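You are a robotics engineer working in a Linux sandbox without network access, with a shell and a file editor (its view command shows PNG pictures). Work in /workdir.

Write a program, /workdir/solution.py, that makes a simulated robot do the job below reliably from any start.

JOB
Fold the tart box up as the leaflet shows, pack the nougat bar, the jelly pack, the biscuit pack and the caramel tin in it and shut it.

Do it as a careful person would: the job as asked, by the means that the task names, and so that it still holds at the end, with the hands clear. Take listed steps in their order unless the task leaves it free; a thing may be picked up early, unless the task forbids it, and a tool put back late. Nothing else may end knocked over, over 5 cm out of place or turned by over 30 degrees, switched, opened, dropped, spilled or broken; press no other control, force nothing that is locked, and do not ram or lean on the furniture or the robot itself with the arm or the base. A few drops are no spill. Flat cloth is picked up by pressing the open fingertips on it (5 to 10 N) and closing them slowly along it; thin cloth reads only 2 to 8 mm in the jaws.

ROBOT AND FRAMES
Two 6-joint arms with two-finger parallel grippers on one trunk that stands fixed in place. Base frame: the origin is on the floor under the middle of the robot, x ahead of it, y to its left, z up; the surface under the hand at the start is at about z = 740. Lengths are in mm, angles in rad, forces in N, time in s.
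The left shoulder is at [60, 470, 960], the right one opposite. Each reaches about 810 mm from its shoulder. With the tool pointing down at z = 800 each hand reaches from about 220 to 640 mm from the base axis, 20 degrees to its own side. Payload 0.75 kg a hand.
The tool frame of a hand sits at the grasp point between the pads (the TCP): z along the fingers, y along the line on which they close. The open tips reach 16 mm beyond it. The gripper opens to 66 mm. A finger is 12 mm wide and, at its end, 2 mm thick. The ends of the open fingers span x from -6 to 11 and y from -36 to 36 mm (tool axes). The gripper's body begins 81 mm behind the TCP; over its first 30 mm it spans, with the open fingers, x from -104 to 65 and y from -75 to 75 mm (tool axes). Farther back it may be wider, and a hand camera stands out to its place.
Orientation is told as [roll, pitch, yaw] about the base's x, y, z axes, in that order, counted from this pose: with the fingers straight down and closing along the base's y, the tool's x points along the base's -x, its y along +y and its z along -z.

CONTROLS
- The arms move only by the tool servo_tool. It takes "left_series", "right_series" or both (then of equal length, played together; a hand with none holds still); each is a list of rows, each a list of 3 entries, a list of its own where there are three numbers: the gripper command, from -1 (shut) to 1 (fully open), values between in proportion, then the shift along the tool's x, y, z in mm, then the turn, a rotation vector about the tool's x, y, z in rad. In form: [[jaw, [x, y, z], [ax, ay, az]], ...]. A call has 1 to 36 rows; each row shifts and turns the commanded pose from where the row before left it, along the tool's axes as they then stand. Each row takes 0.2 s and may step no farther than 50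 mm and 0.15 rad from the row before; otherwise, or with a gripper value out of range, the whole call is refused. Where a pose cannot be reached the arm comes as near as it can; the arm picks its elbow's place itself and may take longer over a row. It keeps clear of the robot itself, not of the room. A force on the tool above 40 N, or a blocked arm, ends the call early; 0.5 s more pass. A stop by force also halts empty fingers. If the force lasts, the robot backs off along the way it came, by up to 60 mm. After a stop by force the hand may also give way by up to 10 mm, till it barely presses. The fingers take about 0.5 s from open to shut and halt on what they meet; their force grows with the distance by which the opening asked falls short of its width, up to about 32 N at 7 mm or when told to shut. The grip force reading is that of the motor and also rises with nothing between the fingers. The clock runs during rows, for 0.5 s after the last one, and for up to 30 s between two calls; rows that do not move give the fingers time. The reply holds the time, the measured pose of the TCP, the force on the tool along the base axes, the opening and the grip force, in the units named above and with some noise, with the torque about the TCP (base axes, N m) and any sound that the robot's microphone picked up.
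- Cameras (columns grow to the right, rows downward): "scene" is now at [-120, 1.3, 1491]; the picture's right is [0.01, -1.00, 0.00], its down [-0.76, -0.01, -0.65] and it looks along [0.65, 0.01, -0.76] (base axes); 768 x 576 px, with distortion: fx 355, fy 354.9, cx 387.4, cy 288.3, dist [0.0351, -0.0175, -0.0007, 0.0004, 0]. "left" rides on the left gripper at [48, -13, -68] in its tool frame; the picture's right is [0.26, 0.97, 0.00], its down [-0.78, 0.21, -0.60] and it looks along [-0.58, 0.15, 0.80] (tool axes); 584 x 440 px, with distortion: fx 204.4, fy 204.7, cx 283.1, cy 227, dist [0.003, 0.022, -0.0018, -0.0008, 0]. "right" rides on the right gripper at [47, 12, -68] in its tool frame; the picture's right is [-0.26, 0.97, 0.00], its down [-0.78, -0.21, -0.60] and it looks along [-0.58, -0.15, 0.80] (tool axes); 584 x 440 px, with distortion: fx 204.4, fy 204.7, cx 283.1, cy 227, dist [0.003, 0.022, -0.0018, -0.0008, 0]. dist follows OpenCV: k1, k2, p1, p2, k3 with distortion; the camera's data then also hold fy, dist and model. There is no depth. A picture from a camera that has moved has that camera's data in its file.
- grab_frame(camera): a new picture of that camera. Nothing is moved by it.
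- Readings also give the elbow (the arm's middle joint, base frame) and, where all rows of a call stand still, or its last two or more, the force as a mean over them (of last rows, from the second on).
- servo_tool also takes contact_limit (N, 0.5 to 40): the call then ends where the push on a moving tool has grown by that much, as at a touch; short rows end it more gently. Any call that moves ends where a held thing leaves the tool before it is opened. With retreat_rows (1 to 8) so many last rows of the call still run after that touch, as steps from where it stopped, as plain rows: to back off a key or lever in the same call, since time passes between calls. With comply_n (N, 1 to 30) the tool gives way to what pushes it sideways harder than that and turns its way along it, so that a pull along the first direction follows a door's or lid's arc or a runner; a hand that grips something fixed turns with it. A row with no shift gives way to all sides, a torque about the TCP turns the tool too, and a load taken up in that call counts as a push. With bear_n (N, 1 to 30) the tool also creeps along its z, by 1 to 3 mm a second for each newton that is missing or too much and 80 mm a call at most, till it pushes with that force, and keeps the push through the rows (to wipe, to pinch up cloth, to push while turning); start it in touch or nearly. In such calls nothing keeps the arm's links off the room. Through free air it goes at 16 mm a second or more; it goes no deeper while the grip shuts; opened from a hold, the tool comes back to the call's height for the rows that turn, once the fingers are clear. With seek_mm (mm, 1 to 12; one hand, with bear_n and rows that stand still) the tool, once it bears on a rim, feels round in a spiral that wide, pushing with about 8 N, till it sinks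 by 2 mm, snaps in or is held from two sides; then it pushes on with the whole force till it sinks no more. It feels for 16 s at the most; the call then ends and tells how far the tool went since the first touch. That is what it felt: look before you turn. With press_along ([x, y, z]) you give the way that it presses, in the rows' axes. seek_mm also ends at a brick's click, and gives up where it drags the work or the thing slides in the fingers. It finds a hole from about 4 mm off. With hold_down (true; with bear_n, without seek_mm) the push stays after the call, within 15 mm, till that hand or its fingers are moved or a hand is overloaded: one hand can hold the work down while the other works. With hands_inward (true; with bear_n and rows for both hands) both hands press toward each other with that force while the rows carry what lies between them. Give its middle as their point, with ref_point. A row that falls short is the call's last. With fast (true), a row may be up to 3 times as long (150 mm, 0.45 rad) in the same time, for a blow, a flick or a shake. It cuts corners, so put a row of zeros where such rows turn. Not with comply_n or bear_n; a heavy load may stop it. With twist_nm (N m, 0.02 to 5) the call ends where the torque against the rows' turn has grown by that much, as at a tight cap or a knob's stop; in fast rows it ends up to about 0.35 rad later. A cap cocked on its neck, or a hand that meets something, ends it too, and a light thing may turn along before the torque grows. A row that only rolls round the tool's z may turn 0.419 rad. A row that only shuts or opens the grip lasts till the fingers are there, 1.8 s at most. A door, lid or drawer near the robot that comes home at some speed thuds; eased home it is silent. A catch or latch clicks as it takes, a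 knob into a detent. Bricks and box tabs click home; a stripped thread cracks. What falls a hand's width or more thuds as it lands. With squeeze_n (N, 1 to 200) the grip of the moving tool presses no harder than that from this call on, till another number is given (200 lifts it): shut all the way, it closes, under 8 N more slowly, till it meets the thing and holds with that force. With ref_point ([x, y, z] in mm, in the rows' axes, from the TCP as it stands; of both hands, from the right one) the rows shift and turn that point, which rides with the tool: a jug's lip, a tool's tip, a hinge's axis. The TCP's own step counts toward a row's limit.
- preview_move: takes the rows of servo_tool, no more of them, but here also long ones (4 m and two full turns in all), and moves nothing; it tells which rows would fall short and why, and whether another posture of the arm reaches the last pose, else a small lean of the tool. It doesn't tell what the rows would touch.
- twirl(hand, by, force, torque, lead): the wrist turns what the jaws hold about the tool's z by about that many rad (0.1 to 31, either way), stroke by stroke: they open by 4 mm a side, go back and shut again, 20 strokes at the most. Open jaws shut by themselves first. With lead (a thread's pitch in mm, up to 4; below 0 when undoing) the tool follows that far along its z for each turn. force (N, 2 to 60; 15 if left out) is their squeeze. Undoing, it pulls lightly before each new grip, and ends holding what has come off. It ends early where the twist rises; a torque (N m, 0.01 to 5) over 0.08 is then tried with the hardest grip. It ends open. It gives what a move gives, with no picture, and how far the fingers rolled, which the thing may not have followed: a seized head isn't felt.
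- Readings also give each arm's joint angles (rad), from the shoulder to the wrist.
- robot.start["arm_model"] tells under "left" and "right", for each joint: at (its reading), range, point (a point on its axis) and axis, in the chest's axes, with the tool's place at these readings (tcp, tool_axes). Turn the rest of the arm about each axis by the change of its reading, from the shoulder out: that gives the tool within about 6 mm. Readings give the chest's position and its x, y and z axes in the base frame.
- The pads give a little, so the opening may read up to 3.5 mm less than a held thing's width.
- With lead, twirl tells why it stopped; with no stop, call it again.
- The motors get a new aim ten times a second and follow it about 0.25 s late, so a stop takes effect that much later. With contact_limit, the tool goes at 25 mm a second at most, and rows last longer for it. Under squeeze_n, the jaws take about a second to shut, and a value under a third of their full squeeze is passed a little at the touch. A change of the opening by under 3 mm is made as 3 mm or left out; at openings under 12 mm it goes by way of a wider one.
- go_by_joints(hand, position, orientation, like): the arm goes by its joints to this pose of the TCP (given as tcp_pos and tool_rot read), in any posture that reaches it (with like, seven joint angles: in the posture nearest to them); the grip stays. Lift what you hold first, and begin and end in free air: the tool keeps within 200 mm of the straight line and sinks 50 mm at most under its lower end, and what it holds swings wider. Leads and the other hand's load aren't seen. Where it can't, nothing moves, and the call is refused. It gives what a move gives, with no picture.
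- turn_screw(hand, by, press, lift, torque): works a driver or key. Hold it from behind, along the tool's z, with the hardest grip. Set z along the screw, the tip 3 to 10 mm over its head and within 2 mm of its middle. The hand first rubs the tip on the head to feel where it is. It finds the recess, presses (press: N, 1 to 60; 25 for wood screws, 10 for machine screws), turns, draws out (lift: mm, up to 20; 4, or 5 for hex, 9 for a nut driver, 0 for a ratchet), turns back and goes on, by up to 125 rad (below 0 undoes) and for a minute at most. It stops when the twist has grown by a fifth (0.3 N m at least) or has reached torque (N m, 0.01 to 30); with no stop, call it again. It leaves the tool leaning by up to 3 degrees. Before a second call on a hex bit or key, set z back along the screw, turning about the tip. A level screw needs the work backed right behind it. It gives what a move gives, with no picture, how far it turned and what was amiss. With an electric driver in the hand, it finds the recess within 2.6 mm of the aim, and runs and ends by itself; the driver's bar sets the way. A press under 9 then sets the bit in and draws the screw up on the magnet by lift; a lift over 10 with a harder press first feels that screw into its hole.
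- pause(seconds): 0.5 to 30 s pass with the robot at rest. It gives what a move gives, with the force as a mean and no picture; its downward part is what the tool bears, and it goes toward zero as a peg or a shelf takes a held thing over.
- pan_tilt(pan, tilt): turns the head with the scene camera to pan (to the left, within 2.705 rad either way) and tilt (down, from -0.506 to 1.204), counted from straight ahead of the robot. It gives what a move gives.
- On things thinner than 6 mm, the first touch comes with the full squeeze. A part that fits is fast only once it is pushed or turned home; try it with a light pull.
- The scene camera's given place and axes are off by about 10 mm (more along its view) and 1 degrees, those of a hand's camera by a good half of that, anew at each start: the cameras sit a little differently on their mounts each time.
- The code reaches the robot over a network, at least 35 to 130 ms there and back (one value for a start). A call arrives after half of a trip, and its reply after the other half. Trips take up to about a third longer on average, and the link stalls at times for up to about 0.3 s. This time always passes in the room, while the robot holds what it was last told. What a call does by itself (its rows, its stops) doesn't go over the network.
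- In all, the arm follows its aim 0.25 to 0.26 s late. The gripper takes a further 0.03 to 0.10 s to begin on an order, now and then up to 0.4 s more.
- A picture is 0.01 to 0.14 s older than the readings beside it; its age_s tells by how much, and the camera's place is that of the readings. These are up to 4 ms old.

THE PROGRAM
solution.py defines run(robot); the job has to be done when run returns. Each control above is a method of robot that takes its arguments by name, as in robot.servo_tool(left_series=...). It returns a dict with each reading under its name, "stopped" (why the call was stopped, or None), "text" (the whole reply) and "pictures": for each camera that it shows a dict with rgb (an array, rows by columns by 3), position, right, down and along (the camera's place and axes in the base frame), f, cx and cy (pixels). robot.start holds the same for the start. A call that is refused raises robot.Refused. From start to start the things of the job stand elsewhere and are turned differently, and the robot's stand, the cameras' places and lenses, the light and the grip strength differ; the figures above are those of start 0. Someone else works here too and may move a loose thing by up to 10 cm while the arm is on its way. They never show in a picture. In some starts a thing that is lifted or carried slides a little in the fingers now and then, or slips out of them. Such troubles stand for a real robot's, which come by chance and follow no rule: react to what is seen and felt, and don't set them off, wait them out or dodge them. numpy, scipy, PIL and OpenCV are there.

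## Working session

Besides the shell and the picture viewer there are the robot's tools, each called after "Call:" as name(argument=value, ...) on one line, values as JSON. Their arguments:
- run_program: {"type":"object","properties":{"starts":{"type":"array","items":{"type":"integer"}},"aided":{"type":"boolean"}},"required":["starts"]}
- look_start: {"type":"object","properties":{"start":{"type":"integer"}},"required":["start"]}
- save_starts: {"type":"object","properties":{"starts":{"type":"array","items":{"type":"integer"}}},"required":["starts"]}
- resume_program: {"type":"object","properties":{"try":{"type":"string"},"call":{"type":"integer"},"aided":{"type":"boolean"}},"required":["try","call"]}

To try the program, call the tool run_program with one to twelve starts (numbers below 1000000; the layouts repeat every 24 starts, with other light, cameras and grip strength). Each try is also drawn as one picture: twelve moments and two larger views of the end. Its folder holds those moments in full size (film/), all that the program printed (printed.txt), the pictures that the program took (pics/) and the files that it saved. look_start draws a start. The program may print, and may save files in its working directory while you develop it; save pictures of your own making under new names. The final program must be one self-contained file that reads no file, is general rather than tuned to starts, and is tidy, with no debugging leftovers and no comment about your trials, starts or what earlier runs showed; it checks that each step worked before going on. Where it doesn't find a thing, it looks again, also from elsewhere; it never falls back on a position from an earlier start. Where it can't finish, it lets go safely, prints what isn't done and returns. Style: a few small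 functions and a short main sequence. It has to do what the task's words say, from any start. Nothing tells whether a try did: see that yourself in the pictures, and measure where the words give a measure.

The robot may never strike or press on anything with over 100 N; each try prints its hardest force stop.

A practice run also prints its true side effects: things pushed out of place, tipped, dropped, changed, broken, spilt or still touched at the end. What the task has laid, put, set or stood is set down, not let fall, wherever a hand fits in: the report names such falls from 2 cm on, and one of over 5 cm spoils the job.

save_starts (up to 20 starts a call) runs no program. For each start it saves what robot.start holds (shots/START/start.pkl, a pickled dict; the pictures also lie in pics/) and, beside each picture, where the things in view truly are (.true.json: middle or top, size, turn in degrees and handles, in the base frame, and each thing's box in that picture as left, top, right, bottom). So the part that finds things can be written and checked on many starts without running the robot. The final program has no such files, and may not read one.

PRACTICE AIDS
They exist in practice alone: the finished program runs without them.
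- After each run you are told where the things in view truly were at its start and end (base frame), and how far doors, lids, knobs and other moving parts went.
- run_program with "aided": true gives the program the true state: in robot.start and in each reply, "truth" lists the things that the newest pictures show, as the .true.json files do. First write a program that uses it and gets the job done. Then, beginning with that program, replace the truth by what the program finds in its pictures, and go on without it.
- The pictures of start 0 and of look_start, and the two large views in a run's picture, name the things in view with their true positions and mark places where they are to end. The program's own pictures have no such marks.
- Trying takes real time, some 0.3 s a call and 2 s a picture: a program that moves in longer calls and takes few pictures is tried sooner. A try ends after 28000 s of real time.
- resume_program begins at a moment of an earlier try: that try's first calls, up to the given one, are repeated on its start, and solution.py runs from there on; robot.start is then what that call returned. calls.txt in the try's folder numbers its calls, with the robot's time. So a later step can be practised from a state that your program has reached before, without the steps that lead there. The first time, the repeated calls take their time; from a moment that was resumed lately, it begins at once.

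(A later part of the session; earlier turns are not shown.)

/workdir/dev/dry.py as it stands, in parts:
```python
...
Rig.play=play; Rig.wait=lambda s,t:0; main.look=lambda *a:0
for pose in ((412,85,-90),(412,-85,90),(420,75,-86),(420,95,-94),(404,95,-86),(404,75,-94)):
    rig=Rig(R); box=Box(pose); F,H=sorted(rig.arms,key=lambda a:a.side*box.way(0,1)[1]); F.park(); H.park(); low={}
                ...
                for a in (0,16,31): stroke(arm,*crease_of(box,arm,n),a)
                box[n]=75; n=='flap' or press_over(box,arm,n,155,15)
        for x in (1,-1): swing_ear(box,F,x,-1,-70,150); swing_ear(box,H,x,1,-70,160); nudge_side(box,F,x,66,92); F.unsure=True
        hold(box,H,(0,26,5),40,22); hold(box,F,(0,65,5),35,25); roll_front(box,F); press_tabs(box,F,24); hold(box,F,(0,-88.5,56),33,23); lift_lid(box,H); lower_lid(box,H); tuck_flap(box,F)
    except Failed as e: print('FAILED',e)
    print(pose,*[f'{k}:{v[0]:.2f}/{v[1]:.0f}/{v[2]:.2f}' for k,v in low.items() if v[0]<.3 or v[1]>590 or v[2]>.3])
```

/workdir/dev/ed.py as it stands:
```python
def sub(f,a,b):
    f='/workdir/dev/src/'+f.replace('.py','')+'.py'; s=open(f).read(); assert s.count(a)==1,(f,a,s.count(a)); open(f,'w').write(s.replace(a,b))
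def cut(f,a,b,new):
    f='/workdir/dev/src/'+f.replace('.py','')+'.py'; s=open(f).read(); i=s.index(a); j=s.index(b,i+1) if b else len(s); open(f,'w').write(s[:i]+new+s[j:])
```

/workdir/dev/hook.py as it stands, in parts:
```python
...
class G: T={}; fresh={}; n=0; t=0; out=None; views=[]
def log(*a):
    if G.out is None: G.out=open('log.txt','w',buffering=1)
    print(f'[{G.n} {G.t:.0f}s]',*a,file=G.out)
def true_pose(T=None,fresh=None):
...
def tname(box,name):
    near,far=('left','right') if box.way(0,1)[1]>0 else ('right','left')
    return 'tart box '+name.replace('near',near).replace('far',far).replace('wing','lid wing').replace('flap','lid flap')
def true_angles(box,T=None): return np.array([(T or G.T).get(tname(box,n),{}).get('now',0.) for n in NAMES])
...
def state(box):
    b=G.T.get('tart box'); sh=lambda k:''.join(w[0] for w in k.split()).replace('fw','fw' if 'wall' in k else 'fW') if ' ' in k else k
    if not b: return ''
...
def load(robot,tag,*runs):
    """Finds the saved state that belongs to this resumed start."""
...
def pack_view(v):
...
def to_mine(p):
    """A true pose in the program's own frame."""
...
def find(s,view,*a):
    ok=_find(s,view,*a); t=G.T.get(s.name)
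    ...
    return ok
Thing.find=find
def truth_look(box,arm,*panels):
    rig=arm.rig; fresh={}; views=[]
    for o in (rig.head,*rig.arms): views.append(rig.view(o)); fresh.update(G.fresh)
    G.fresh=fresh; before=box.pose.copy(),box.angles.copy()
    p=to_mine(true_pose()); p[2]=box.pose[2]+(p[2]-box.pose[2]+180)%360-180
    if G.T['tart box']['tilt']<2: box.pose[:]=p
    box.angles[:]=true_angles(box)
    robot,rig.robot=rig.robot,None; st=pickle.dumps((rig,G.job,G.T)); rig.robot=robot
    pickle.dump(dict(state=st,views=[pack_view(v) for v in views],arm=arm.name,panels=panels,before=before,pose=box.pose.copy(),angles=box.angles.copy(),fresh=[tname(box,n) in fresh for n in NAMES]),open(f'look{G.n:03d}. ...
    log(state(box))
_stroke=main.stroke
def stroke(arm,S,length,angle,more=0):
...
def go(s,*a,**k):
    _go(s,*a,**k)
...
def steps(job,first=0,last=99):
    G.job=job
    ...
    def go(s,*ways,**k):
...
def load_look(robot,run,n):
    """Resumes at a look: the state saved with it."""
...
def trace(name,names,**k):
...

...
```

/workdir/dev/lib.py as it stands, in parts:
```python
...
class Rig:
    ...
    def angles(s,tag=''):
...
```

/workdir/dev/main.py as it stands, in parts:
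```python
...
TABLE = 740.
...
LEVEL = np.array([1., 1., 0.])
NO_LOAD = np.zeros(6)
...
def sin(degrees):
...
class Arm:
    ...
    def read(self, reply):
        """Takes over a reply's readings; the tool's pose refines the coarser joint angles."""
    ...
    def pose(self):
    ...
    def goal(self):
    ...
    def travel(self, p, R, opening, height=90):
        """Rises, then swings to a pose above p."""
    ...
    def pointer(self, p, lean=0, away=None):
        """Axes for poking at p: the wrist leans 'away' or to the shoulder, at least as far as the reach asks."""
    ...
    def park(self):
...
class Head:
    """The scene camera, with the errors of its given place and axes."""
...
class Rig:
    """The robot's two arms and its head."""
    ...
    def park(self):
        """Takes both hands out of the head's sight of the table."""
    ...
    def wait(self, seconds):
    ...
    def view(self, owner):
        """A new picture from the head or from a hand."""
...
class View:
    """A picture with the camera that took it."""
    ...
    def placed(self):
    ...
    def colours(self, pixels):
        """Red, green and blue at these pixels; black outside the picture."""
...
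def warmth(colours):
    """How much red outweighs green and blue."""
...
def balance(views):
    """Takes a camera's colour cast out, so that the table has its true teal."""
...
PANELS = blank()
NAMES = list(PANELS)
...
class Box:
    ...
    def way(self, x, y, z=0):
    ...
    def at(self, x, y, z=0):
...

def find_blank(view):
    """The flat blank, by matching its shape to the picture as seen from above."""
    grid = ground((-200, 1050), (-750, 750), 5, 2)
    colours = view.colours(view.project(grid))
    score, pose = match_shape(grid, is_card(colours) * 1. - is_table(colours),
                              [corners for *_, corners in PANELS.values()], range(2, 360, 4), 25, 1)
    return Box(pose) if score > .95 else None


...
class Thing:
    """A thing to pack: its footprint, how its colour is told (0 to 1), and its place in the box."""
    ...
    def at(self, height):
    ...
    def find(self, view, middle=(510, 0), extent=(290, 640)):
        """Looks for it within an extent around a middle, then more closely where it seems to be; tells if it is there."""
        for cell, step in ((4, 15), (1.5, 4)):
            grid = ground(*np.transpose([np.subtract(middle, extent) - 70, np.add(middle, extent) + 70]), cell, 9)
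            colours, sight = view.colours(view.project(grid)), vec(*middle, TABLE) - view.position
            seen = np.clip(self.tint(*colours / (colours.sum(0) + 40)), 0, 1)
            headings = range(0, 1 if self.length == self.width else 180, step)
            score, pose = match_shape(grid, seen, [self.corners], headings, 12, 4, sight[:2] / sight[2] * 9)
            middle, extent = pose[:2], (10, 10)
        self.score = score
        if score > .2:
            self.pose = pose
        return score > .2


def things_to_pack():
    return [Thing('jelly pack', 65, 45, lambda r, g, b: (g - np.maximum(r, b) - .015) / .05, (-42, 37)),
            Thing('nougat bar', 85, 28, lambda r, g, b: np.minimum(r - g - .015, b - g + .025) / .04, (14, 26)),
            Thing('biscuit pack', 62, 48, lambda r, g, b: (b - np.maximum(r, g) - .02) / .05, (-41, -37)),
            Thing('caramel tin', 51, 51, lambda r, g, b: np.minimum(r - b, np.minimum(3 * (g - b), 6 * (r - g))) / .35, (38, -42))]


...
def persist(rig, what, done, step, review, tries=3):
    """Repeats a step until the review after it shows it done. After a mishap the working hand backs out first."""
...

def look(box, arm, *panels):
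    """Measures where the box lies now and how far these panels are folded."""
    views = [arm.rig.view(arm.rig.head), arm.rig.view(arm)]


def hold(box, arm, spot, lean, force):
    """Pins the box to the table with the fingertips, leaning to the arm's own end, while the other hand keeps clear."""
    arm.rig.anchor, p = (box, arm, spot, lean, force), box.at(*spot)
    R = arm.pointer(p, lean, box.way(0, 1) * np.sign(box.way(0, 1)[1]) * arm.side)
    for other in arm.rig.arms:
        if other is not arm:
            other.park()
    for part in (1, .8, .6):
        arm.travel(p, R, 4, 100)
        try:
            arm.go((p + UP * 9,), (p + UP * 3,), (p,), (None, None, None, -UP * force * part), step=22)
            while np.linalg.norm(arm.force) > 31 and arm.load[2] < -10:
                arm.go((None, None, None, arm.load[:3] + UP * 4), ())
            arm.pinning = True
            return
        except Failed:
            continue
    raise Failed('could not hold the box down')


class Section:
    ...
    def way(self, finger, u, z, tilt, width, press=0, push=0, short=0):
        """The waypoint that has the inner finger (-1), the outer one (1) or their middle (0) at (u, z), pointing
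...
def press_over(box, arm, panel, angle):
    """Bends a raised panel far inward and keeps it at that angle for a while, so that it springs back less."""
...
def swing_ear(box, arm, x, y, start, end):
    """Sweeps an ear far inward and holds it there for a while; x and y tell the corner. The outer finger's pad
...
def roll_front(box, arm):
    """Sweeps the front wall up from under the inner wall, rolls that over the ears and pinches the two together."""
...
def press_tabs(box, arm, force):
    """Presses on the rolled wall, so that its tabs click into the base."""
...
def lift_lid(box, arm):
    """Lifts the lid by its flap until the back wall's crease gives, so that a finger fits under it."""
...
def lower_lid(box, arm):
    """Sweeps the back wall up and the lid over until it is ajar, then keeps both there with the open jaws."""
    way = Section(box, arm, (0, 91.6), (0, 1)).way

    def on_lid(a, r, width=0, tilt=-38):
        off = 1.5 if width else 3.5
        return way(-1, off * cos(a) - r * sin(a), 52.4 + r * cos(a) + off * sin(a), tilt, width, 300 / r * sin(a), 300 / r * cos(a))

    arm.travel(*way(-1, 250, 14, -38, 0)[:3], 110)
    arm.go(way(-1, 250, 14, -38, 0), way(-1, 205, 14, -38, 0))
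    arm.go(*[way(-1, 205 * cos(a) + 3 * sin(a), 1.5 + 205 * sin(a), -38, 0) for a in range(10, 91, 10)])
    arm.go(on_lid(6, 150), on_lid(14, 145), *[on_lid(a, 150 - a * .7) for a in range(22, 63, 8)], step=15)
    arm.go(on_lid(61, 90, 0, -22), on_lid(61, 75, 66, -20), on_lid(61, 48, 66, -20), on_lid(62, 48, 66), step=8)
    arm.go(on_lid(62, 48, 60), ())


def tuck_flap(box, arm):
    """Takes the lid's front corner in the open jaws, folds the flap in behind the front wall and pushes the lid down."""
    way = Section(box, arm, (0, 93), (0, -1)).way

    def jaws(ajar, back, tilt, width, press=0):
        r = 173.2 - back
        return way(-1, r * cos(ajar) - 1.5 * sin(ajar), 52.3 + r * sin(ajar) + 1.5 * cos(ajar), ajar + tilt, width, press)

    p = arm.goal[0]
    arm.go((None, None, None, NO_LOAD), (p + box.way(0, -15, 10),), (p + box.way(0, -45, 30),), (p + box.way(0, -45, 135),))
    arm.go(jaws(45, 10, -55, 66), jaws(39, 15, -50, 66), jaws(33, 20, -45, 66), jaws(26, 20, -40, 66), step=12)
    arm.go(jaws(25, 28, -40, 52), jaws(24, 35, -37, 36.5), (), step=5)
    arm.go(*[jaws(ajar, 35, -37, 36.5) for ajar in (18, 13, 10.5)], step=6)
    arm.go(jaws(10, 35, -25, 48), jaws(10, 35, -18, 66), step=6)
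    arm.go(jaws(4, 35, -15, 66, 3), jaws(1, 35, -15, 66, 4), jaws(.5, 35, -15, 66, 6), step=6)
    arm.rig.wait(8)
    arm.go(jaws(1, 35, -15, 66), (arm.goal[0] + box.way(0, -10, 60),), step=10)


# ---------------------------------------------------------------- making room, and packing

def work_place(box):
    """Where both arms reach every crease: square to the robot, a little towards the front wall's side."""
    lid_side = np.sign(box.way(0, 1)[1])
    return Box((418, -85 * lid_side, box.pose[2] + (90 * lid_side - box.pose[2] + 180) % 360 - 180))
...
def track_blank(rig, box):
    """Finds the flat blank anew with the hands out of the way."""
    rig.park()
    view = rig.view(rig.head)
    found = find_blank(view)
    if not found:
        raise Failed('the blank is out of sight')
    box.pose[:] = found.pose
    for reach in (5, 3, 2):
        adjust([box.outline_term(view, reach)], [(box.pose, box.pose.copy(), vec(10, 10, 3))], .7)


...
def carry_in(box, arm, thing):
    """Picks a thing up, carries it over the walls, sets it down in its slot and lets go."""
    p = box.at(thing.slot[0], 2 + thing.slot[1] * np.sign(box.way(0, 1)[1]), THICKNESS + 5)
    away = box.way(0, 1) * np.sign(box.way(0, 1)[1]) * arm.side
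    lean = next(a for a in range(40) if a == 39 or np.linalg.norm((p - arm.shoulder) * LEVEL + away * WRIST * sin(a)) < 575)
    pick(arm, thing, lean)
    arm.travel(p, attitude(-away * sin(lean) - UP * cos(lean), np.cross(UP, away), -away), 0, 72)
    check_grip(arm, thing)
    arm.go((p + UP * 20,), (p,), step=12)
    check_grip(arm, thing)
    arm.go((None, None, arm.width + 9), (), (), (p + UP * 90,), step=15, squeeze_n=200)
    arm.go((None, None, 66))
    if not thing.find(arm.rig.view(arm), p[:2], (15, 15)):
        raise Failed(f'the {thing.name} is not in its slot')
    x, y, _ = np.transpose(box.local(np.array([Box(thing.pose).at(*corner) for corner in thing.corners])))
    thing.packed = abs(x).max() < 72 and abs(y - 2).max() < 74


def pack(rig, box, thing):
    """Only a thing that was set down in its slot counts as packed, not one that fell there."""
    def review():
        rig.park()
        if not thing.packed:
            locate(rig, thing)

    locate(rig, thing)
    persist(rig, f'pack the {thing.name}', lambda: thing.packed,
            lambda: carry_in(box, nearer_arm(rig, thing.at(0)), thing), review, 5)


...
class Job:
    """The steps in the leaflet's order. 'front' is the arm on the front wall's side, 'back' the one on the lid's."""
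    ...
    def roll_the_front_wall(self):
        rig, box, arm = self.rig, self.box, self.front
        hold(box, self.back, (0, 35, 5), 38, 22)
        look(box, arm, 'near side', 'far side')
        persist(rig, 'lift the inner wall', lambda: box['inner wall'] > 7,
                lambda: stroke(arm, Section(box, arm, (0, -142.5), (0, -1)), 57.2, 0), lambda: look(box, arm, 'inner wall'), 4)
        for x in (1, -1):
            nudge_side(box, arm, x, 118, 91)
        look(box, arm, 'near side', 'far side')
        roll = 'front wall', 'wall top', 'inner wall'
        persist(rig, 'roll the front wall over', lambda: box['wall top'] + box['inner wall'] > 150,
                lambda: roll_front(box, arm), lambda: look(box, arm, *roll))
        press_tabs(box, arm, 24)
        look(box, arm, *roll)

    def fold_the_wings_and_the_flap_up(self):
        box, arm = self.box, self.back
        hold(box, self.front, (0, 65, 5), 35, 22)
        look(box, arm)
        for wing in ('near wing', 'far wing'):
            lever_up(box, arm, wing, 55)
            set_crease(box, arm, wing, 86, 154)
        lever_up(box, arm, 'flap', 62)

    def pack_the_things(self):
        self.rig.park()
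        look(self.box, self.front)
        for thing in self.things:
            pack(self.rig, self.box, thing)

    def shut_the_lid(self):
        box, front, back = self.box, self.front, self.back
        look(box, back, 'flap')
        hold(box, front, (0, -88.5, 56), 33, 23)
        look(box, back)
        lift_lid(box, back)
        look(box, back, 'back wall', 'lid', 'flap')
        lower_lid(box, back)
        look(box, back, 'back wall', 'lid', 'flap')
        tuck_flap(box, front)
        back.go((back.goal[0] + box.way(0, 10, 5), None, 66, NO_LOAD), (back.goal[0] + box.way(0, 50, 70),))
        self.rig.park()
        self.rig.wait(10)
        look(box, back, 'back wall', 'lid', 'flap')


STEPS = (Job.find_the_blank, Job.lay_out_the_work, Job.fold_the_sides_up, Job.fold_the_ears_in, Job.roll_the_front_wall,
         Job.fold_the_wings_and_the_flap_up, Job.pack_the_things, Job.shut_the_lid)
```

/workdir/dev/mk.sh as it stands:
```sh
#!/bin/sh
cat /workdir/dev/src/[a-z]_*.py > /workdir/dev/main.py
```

View /workdir/view/a.png

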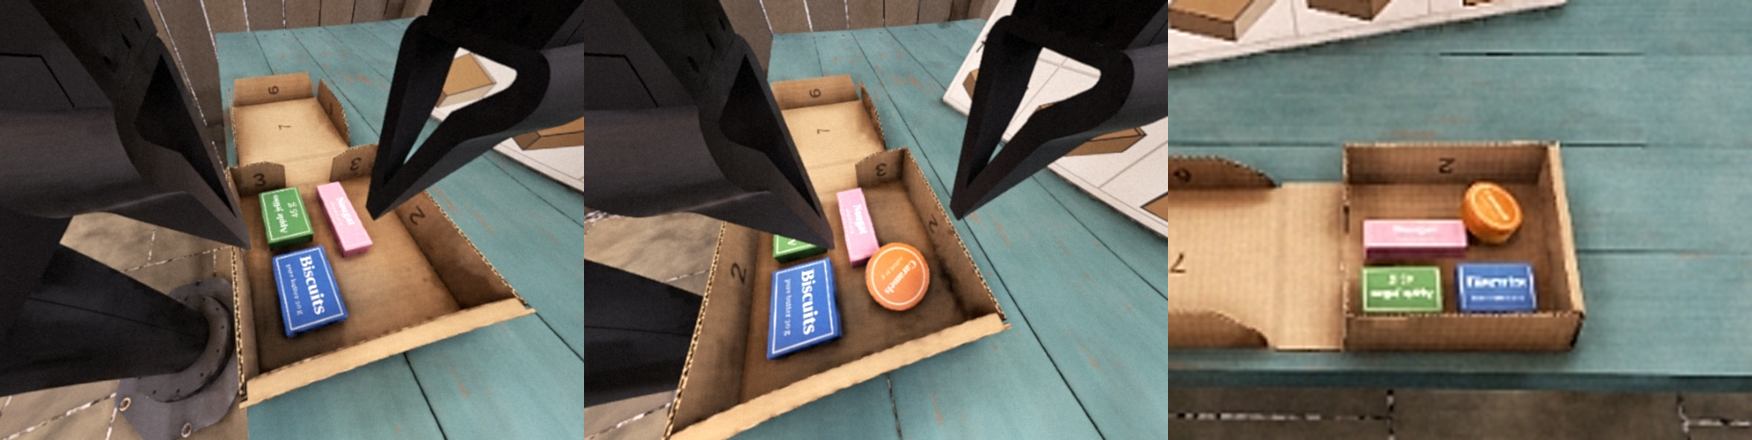

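```bash
cd /workdir; cat > dev/t_tin.py <<'E'
import cv2,numpy as np,glob,json,sys,pickle
sys.path.insert(0,'/workdir/dev')
from hook import *
np.set_printoptions(precision=2,suppress=True,linewidth=200)
d=pickle.load(open('/workdir/runs/103_start19/look516.pkl','rb')); gains={v['name']:v['gains'] for v in d['views']}
def show(f,pts):
    im=cv2.GaussianBlur(cv2.imread(f)[...,::-1].astype(float),(0,0),1.); g=gains[f.split('_')[-1][:-4]]
    for n,(x,y) in pts.items():
        c=im[y,x]*g; r,gg,b=c/(c.sum()+40); print(n,c.round(),np.array([r-b,3*(gg-b),6*(r-gg),warmth(c)]))
D='/workdir/runs/103_start19/pics/'
R=lambda x,y:(583-(x-584),439-y)
show(D+'656_right.png',{'tin':R(885,290),'tin2':R(915,268),'floor':R(930,240),'floor2':R(860,345),'corner':R(965,315),'wall':R(945,230),'wall2':R(730,330)})
S=lambda x,y:(int(330+(x-1168)/2.92),int(190+y/2.93))
show(D+'658_scene.png',{'tin':S(1480,200),'tinside':S(1490,238),'floor':S(1420,200),'corner':S(1545,180),'wall':S(1400,160),'lid':S(1270,260)})
# tins on the table, all saved starts
v=[]
for k in range(24):
    st=pickle.load(open(f'/workdir/shots/{k}/start.pkl','rb')); h=Head(); w=View(st['pictures']['scene'],h).placed(); balance([w])
    T=json.load(open(glob.glob(f'/workdir/shots/{k}/pics/*scene.true.json')[0])); T=T if isinstance(T,list) else T.get('things',T)
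    for t in T:
        if t['name']=='caramel tin':
            b=t['box']; px=np.array([[(b[0]+b[2])/2+dx,(b[1]+b[3])/2+dy] for dx in(-3,0,3) for dy in(-3,0,3)]); c=w.colours(px); r,g,b=c/(c.sum(0)+40); v.append(np.median([r-b,3*(g-b),6*(r-g)],1))
v=np.array(v); print(len(v),v.min(0),np.median(v,0),v.max(0))
E
python3 dev/t_tin.py
```

```text
tin [244. 209. 166.] [0.12 0.19 0.32 0.07]
tin2 [234. 151.  89.] [0.28 0.36 0.97 0.2 ]
floor [83. 55. 30.] [0.25 0.36 0.81 0.17]
floor2 [115.  89.  61.] [0.18 0.27 0.51 0.11]
corner [39. 21.  8.] [0.28 0.34 1.02 0.2 ]
wall [134. 100.  69.] [0.19 0.27 0.61 0.13]
wall2 [108.  85.  60.] [0.17 0.25 0.49 0.11]
tin [233. 171.  85.] [0.28 0.49 0.71 0.17]
tinside [108.  59.  16.] [0.41 0.58 1.33 0.28]
floor [159. 117.  77.] [0.21 0.3  0.64 0.14]
corner [113.  78.  51.] [0.22 0.29 0.74 0.15]
wall [142. 104.  72.] [0.19 0.26 0.63 0.13]
lid [222. 199. 154.] [0.11 0.22 0.22 0.06]
24 [0.09 0.14 0.25] [0.17 0.3  0.49] [0.3  0.48 0.87]
```

```bash
cd /workdir/dev; ls t_*.py; python3 - <<'E'
from ed import *
sub('f_things','''            seen = np.clip(self.tint(*colours / (colours.sum(0) + 40)), 0, 1)
''','''            tint = np.clip(self.tint(colours), 0, 1)
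            usual = np.minimum(cv2.medianBlur(np.uint8(tint * 255), int(60 / cell) * 2 + 1) / 255, .65)
            seen = np.maximum(tint - usual, 0) / (1 - usual)
''')
sub('f_things','        self.score = score\n','        self.score = score\n')
cut('f_things','def things_to_pack',None,'''def tinted(rule, dim=40):
    """Applies a rule to the shares of red, green and blue, which fade where the picture is dim."""
    return lambda colours: rule(*colours / (colours.sum(0) + dim))


def things_to_pack():
    green = tinted(lambda r, g, b: (g - np.maximum(r, b) - .015) / .05)
    pink = tinted(lambda r, g, b: np.minimum(r - g - .015, b - g + .025) / .04)
    blue = tinted(lambda r, g, b: (b - np.maximum(r, g) - .02) / .05)
    orange = tinted(lambda r, g, b: np.minimum(r - b, np.minimum(3 * (g - b), 6 * (r - g))) / .19, 400)
    return [Thing('jelly pack', 65, 45, green, (-41, 39)), Thing('nougat bar', 85, 28, pink, (15, 32)),
            Thing('biscuit pack', 62, 48, blue, (-40, -39)), Thing('caramel tin', 51, 51, orange, (37, -46))]


''')
cut('h_pack',"    if not thing.find(arm.rig.view(arm), p[:2], (15, 15)):","\n\ndef pack(","""    thing.packed = thing.find(arm.rig.view(arm), p[:2], (15, 15)) and np.linalg.norm((thing.at(0) - p) * LEVEL) < 14
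""")
E
sh mk.sh; cd ..; cat > dev/t_tin.py <<'E'
import cv2,numpy as np,glob,json,sys,pickle
sys.path.insert(0,'/workdir/dev')
import hook
from hook import *
Thing.find=hook._find
np.set_printoptions(precision=2,suppress=True,linewidth=200)
res={}
for k in range(24):
    st=pickle.load(open(f'/workdir/shots/{k}/start.pkl','rb')); h=Head(); w=View(st['pictures']['scene'],h).placed(); balance([w])
    T=json.load(open(glob.glob(f'/workdir/shots/{k}/pics/*scene.true.json')[0])); T=T if isinstance(T,list) else T.get('things',T); T={t['name']:t for t in T}
    for t in things_to_pack():
        if t.name in T:
            ok=t.find(w); e=np.linalg.norm(t.pose[:2]-T[t.name]['centre'][:2]) if ok else 999
            res.setdefault(t.name,[]).append((round(t.score,2),k,round(e)))
for n,v in res.items(): print(n,sorted(v)[:5],[x for x in v if x[2]>45])
d=pickle.load(open('/workdir/runs/103_start19/look516.pkl','rb')); gains={v['name']:v['gains'] for v in d['views']}
for f in ('656_right','658_scene','660_right','664_right','642_right','644_scene'):
    f='/workdir/runs/103_start19/pics/'+f; j=json.load(open(f+'.json')); j['rgb']=cv2.imread(f+'.png')[...,::-1]; h=Head(); h.gains=gains[f.split('_')[-1]]; w=View(j,h).placed(); t=things_to_pack()[3]
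    print(f[-9:],t.find(w) if 'scene' in f else t.find(w,(456,-122),(110,110)),round(t.score,2),t.pose)
E
python3 dev/t_tin.py 2>&1 | sed 's/np.float[0-9]*//g'
```

```text
t_tin.py
jelly pack [((0.46), 3, 25), ((0.5), 22, 30), ((0.56), 15, 27), ((0.61), 4, 38), ((0.61), 16, 27)] [((0.8), 5, 53)]
nougat bar [((0.19), 11, 999), ((0.54), 2, 17), ((0.54), 17, 23), ((0.59), 16, 27), ((0.61), 1, 16)] [((0.66), 5, 50), ((0.19), 11, 999)]
biscuit pack [((0.02), 20, 999), ((0.25), 12, 26), ((0.38), 10, 45), ((0.52), 18, 54), ((0.57), 15, 35)] [((0.71), 5, 49), ((0.52), 18, 54), ((0.02), 20, 999)]
caramel tin [((0.29), 16, 28), ((0.3), 5, 46), ((0.32), 8, 9), ((0.35), 7, 22), ((0.36), 0, 25)] [((0.3), 5, 46)]
656_right True 0.45 [ 465. -101.    0.]
658_scene True 0.56 [ 488. -137.    0.]
660_right False 0.17 None
664_right False 0.16 None
642_right False 0.15 None
644_scene True 0.37 [ 509.5 -502.5    0. ]
```

```bash
cd /workdir; for n in 656 660 664; do python3 -c "
import json; print(json.load(open('runs/103_start19/pics/${n}_right.json'))['position'])"; done; cat > solution.py <<'E'
import sys; sys.path.insert(0,'/workdir/dev')
from hook import *
main.look=truth_look
for n in ('lift_lid','lower_lid','tuck_flap'): trace(n,['back wall','lid','flap','near wing','far wing'])
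def run(robot):
    rig,job=load_look(robot,'103_start19',509); job.things[:]=[(n,setattr(n,'pose',o.pose))[0] for n,o in zip(things_to_pack(),job.things)]
    steps(job,7,7)
E
python3 -c "import solution; print('ok')"
```

```text
[436.7, -163.5, 920.7]
[315.8, -183.4, 918.2]
[315.1, -182.6, 918.3]
ok
```

Call:
resume_program(try="103_start19", call=509, aided=true)

```text
start 19: the program ran to its end; ended at 996 s after 60 calls; force stops 0; side effects: none; picture: runs/104_start19/film.png
truly, at the start (base frame, mm): tart box middle [470.0, 46.0, 741.0], turned -1.0 degrees; nougat bar middle [563.0, 490.0, 749.0], turned -50.0 degrees; tart box inside top [470.0, 48.0, 743.0], turned -1.0 degrees; jelly pack middle [452.0, 492.0, 749.0], turned 114.0 degrees; biscuit pack middle [479.0, -322.0, 749.0], turned -164.0 degrees; caramel tin middle [675.0, -399.0, 749.0], turned 127.0 degrees; tart box left back ear middle [359.0, 164.0, 741.0], turned to 0.0 degrees (shut 90.0, open 0.0); tart box left lid wing middle [370.0, 280.0, 741.0], turned to 0.0 degrees (shut 90.0, open 0.0); tart box back wall middle [471.0, 163.0, 741.0], turned to -0.0 degrees (shut 90.0, open 0.0); tart box lid middle [472.0, 275.0, 741.0], turned to 0.0 degrees (shut 90.0, open 0.0); tart box left side middle [358.0, 47.0, 741.0], turned to 0.0 degrees (shut 90.0, open 0.0); tart box left front ear middle [356.0, -70.0, 741.0], turned to -0.0 degrees (shut 90.0, open 0.0); tart box inner wall middle [468.0, -128.0, 741.0], turned to 0.0 degrees (shut 90.0, open 0.0); tart box wall top middle [468.0, -100.0, 741.0], turned to -0.0 degrees (shut 90.0, open 0.0); tart box lid flap middle [473.0, 383.0, 741.0], turned to 0.0 degrees (shut 90.0, open 0.0); tart box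 front wall middle [468.0, -71.0, 741.0], turned to -0.0 degrees (shut 90.0, open 0.0)
truly, at the end (base frame, mm): tart box middle [417.0, -90.0, 742.0], turned -1.0 degrees; nougat bar middle [383.0, 535.0, 749.0], turned -13.0 degrees; jelly pack middle [483.0, 491.0, 749.0], turned 153.0 degrees; biscuit pack middle [490.0, -370.0, 749.0], turned -171.0 degrees; caramel tin middle [489.0, -475.0, 749.0], turned 120.0 degrees; tart box wall top middle [415.0, -178.0, 793.0], turned to 87.0 degrees (shut 90.0, open 0.0); tart box front wall middle [415.0, -181.0, 767.0], turned to 89.4 degrees (shut 90.0, open 0.0); tart box inner wall middle [415.0, -174.0, 768.0], turned to 92.2 degrees (shut 90.0, open 0.0)
truly, parts that move: tart box left back ear turns from 90 (shut) to 0 (open) degrees: 0 at the start, 0 to 90 on the way, 89.5 at the end; tart box left lid wing turns from 90 (shut) to 0 (open) degrees: 0 at the start, 0 to 97.2 on the way, 97.1 at the end; tart box back wall turns from 90 (shut) to 0 (open) degrees: -0 at the start, -1.4 to 90.5 on the way, 87.6 at the end; tart box lid turns from 90 (shut) to 0 (open) degrees: 0 at the start, -1.1 to 92.2 on the way, 92.2 at the end; tart box left side turns from 90 (shut) to 0 (open) degrees: 0 at the start, 0 to 90.4 on the way, 90.4 at the end; tart box left front ear turns from 90 (shut) to 0 (open) degrees: -0 at the start, -0 to -0 on the way, -0 at the end; tart box inner wall turns from 90 (shut) to 0 (open) degrees: 0 at the start, 0 to 92.2 on the way, 92.2 at the end; tart box wall top turns from 90 (shut) to 0 (open) degrees: -0 at the start, -0 to 87.3 on the way, 87 at the end
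```

```bash
cd /workdir; sh dev/lg.sh 104 . 150 | grep -v "grip \|find "
```

```text
104_start19
[509] == shut_the_lid
[512] box 414,-83 0 fw~89 wt~87 iw=92 flap=76 ns=90 nfe~90 nbe=89 nw=97 fs=89 ffe~90 fbe=92 fW=94
[516] e right [-1. 1. 0.]
[517] pin -23.0 [ 3. 2. 30.] [-1. -1. -0.]
[520] box 415,-82,743 0 t1
[523] [ -0. 319. 25.] e [ 4. -0. 1.] w2 g34 F [-9. 8. 4.] -1~ -1 82 97 94 b [-2. 3.]
[525] [ -0. 229. 196.] e [ 2. 2. -0.] w2 g33 F [-9. 11. -2.] -1~ 36 50 97 94 b [-2. 3.]
[528] [ -0. 308. 76.] e [1. 0. 1.] w2 g33 F [10. -4. -4.] -1~ 12 79 97 94 b [-3. 2.]
[530] [ -0. 306. 132.] e [-1. -1. -0.] w50 g0 F [ 0. -0. -4.] -1~ 12 76 97 94 b [-3. 2.]
[533] box 414,-83,746 0 t3 lid=12
[536] [ -0. 297. 14.] e [5. 3. 2.] w0 g26 F [-8. 11. 6.] -1~ 16 76 97 94 b [-3. -0.]
[538] [ -0. 95. 206.] e [ 1. 1. -1.] w0 g26 F [-8. 8. -2.] 52 46 76 97 94 b [-3. -0.]
[540] [ -0. -1. 106.] e [-2. -2. -2.] w0 g25 F [-7. 8. 3.] 90 62 76 97 94 b [-3. -0.]
[542] [ 0. 76. 56.] e [-4. -3. -1.] w66 g1 F [ 7. -7. -1.] 89 66 77 97 94 b [-3. -0.]
[544] [-0. 74. 58.] e [-2. -2. 0.] w60 g0 F [-3. 3. -3.] 90 61 76 97 94 b [-3. -0.]
[547] box 414,-85 -1 bw=90 lid=61
[549] [ 1. -132. 191.] e [ 1. -1. -0.] w4 g0 F [ 0. 1. -5.] 90 60 76 97 94~ b [-1. 4.]
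[551] [ -0. -76. 113.] e [-1. 0. -1.] w66 g0 F [2. 1. 4.] 90 64 76 97 94~ b [0. 2.]
[553] [ -0. -50. 106.] e [ 1. -2. 0.] w38 g1 F [-5. -7. 1.] 90 67 99 97 94~ b [2. 7.]
[555] [ 0. -59. 71.] e [ 0. -2. -0.] w35 g2 F [2. 0. 4.] 90 80 104 97 94~ b [2. 8.]
[557] [ 0. -76. 73.] e [-1. 1. 2.] w66 g0 F [-6. -4. 1.] 90 79 95 97 94~ b [ 1. -1.]
[559] [ -0. -77. 47.] e [-4. -4. -5.] w66 g0 F [1. 1. 6.] 90 92 89 97 94~ b [ 1. -2.]
[562] [ -0. -87. 107.] e [-0. -0. 1.] w66 g0 F [ 1. 1. -5.] 88 92 87 97 94~ b [ 1. -2.]
[565] e right [-1. 2. -3.]
[569] box 417,-90 -1 bw~88 lid~92 flap=87 fbe~90
```

View /workdir/runs/104_start19/film.png

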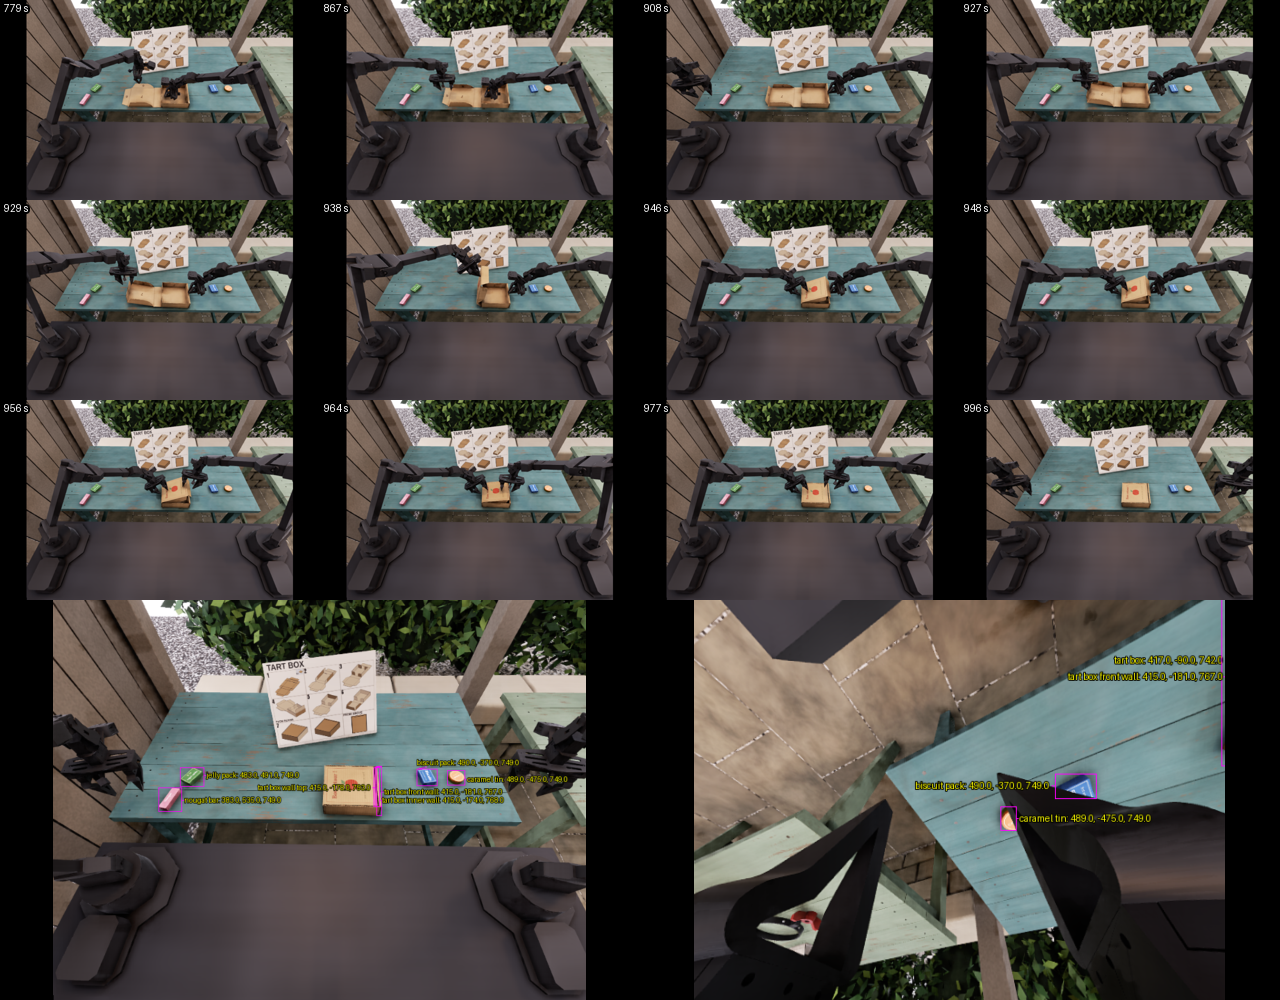

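```bash
cd /workdir/dev; python3 - <<'E'
from ed import *
cut('g_moves','def look(','def hold(','''def overview(box, arm, panels):
    """Pictures from the head and from a hand, which first goes over the panel's crease unless it is holding something."""
    if not arm.pinning:
        end = np.sign(box.way(0, 1)[1]) * arm.side
        p = box.at(0, end * max([105] + [end * PANELS[panel][1][1] + 20 for panel in panels[:1]]), 115)
        arm.travel(p, arm.pointer(p, 10, box.way(0, end)), 66)
    return [arm.rig.view(arm.rig.head), arm.rig.view(arm)]


def look(box, arm, *panels):
    """Measures where the box lies now and how far these panels are folded."""
    survey(box, overview(box, arm, panels), panels)


''')
sub('g_moves',"    arm.go(on_lid(62, 48, 60), ())\n","    arm.go(on_lid(62, 48, 60), ())\n    arm.pinning = True\n")
sub('g_moves',"""    p = arm.goal[0]
    arm.go((None, None, None, NO_LOAD), (p + box.way(0, -15, 10),), (p + box.way(0, -45, 30),), (p + box.way(0, -45, 135),))
""","""    p, arm.pinning, arm.rig.anchor = box.at(0, -88.5, 56), False, None
    if arm.goal[0][2] < TABLE + 70:
        arm.go((None, None, None, NO_LOAD), (p + box.way(0, -15, 10),), (p + box.way(0, -45, 30),))
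    arm.go((p + box.way(0, -45, 135),))
""")
sub('g_moves',"(arm.goal[0] + box.way(0, -10, 60),), step=10)\n","""(arm.goal[0] + box.way(0, -10, 60),), step=10)


def leave_lid(box, arm):
    p = arm.goal[0]
    arm.go((p + box.way(0, 10, 5), None, 66, NO_LOAD), (p + box.way(0, 50, 70),))
    arm.pinning = False
""")
cut('z_main',"        persist(rig, 'roll the front wall over'","    def fold_the_wings",'''        forces = iter((24, 24, 28, 28, 31))

        def rolled():
            return box['front wall'] > 80 and box['wall top'] + box['inner wall'] > 150

        persist(rig, 'roll the front wall over and click its tabs home', lambda: rolled() and rig.clicks >= 2 and box['wall top'] > 80,
                lambda: press_tabs(box, arm, next(forces)) if rolled() else roll_front(box, arm),
                lambda: look(box, arm, *roll), 5)

''')
sub('z_main','''        self.rig.park()
        look(self.box, self.front)
''','''        self.rig.park()
''')
cut('z_main',"    def shut_the_lid","\n\nSTEPS",'''    def shut_the_lid(self):
        rig, box, front, back = self.rig, self.box, self.front, self.back

        def attempt():
            hold(box, front, (0, -88.5, 56), 33, 23)
            look(box, back, 'flap')
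            persist(rig, 'lift the lid', lambda: 51 * sin(box['back wall']) + 173 * sin(box['back wall'] + box['lid']) > 20,
                    lambda: lift_lid(box, back), lambda: look(box, back, 'flap', 'back wall', 'lid'))
            lower_lid(box, back)
            look(box, back, 'back wall', 'lid')
            persist(rig, 'tuck the flap in', shut, lambda: tuck_flap(box, front), lambda: look(box, front, 'lid', 'back wall'))

        def shut():
            return box['back wall'] > 80 and box['back wall'] + box['lid'] > 176

        def review():
            if back.pinning:
                leave_lid(box, back)
            rig.park()
            rig.wait(10)
            look(box, front, 'lid', 'back wall')
            rig.park()

        look(box, front)
        persist(rig, 'shut the lid', shut, attempt, review, 2)
''')
sub('h_pack','''        rig.park()
        if not thing.packed:
''','''        rig.park()
        survey(box, [rig.view(rig.head)])
        if not thing.packed:
''')
sub('d_card','def find_blank(','def survey(box, views, panels=()):\n    pass\n\n\ndef find_blank(')
E
python3 - <<'E'
s=open('/workdir/dev/hook.py').read()
a=s.index('def truth_look'); b=s.index('_stroke=main.stroke')
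s=s[:a]+'''_view=Rig.view
def view(s,o):
    v=_view(s,o); v.fresh=dict(G.fresh); return v
Rig.view=view
def find_rig(views): return G.job.rig
def truth_survey(box,views,panels=()):
    rig=G.job.rig; fresh={}
    for v in views: fresh.update(v.fresh)
    G.fresh=fresh; before=box.pose.copy(),box.angles.copy()
    p=to_mine(true_pose()); p[2]=box.pose[2]+(p[2]-box.pose[2]+180)%360-180
    if G.T['tart box']['tilt']<4: box.pose[:]=p
    box.angles[:]=true_angles(box)
    record(box,views,panels,before,p,box.angles.copy()); log(state(box))
def record(box,views,panels,before,pose,angles):
    rig=G.job.rig; robot,rig.robot=rig.robot,None; st=pickle.dumps((rig,G.job,G.T)); rig.robot=robot
    pickle.dump(dict(state=st,views=[pack_view(v) for v in views],panels=panels,before=before,pose=pose,angles=angles,tilt=G.T.get('tart box',{}).get('tilt'),fresh=[tname(box,n) in G.fresh for n in NAMES]),open(f'look{G.n:03d}.pkl','wb'))
'''+s[b:]
open('/workdir/dev/hook.py','w').write(s)
E
sh mk.sh; cd ..; cat > solution.py <<'E'
import sys; sys.path.insert(0,'/workdir/dev')
from hook import *
main.survey=truth_survey
for n in ('lift_lid','lower_lid','tuck_flap'): trace(n,['back wall','lid','flap','near wing','far wing'])
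def run(robot): steps(Job(robot))
E
python3 -c "import solution; print('ok')"; cd dev; python3 - <<'E'
s=open('dry.py').read()
s=s.replace("press_over(box,arm,n,155,15)","press_over(box,arm,n,155)").replace("swing_ear(box,F,x,-1,-70,150); swing_ear(box,H,x,1,-70,160)","swing_ear(box,F,x,-1,-55,150); swing_ear(box,H,x,1,-55,160)")
s=s.replace("    except Failed","        H.pinning=False; Rig.view=lambda *a:0\n        for n in ('near side','inner wall','lid'): overview(box,F,(n,))\n        for n in ('near back ear','far wing','flap'): overview(box,H,(n,))\n    except Failed")
s=s.replace("((412,85,-90),(412,-85,90),(420,75,-86),(420,95,-94),(404,95,-86),(404,75,-94))","((418,85,-90),(418,-85,90),(428,75,-85),(428,95,-95),(408,95,-85),(408,75,-95))")
open('dry.py','w').write(s)
E
python3 dry.py
```

```text
ok
(418, 85, -90) stroke:0.49/594/0.23
(418, -85, 90) stroke:0.49/594/0.23
(428, 75, -85) stroke:0.35/597/0.34 lower_lid:0.77/592/0.19
FAILED the left hand cannot reach [564. 138. 743.]
(428, 95, -95) stroke:0.39/591/0.17
(408, 95, -85) stroke:0.42/593/0.25 lower_lid:0.73/595/0.20
FAILED the left hand cannot reach [544. 118. 743.]
(408, 75, -95)
```

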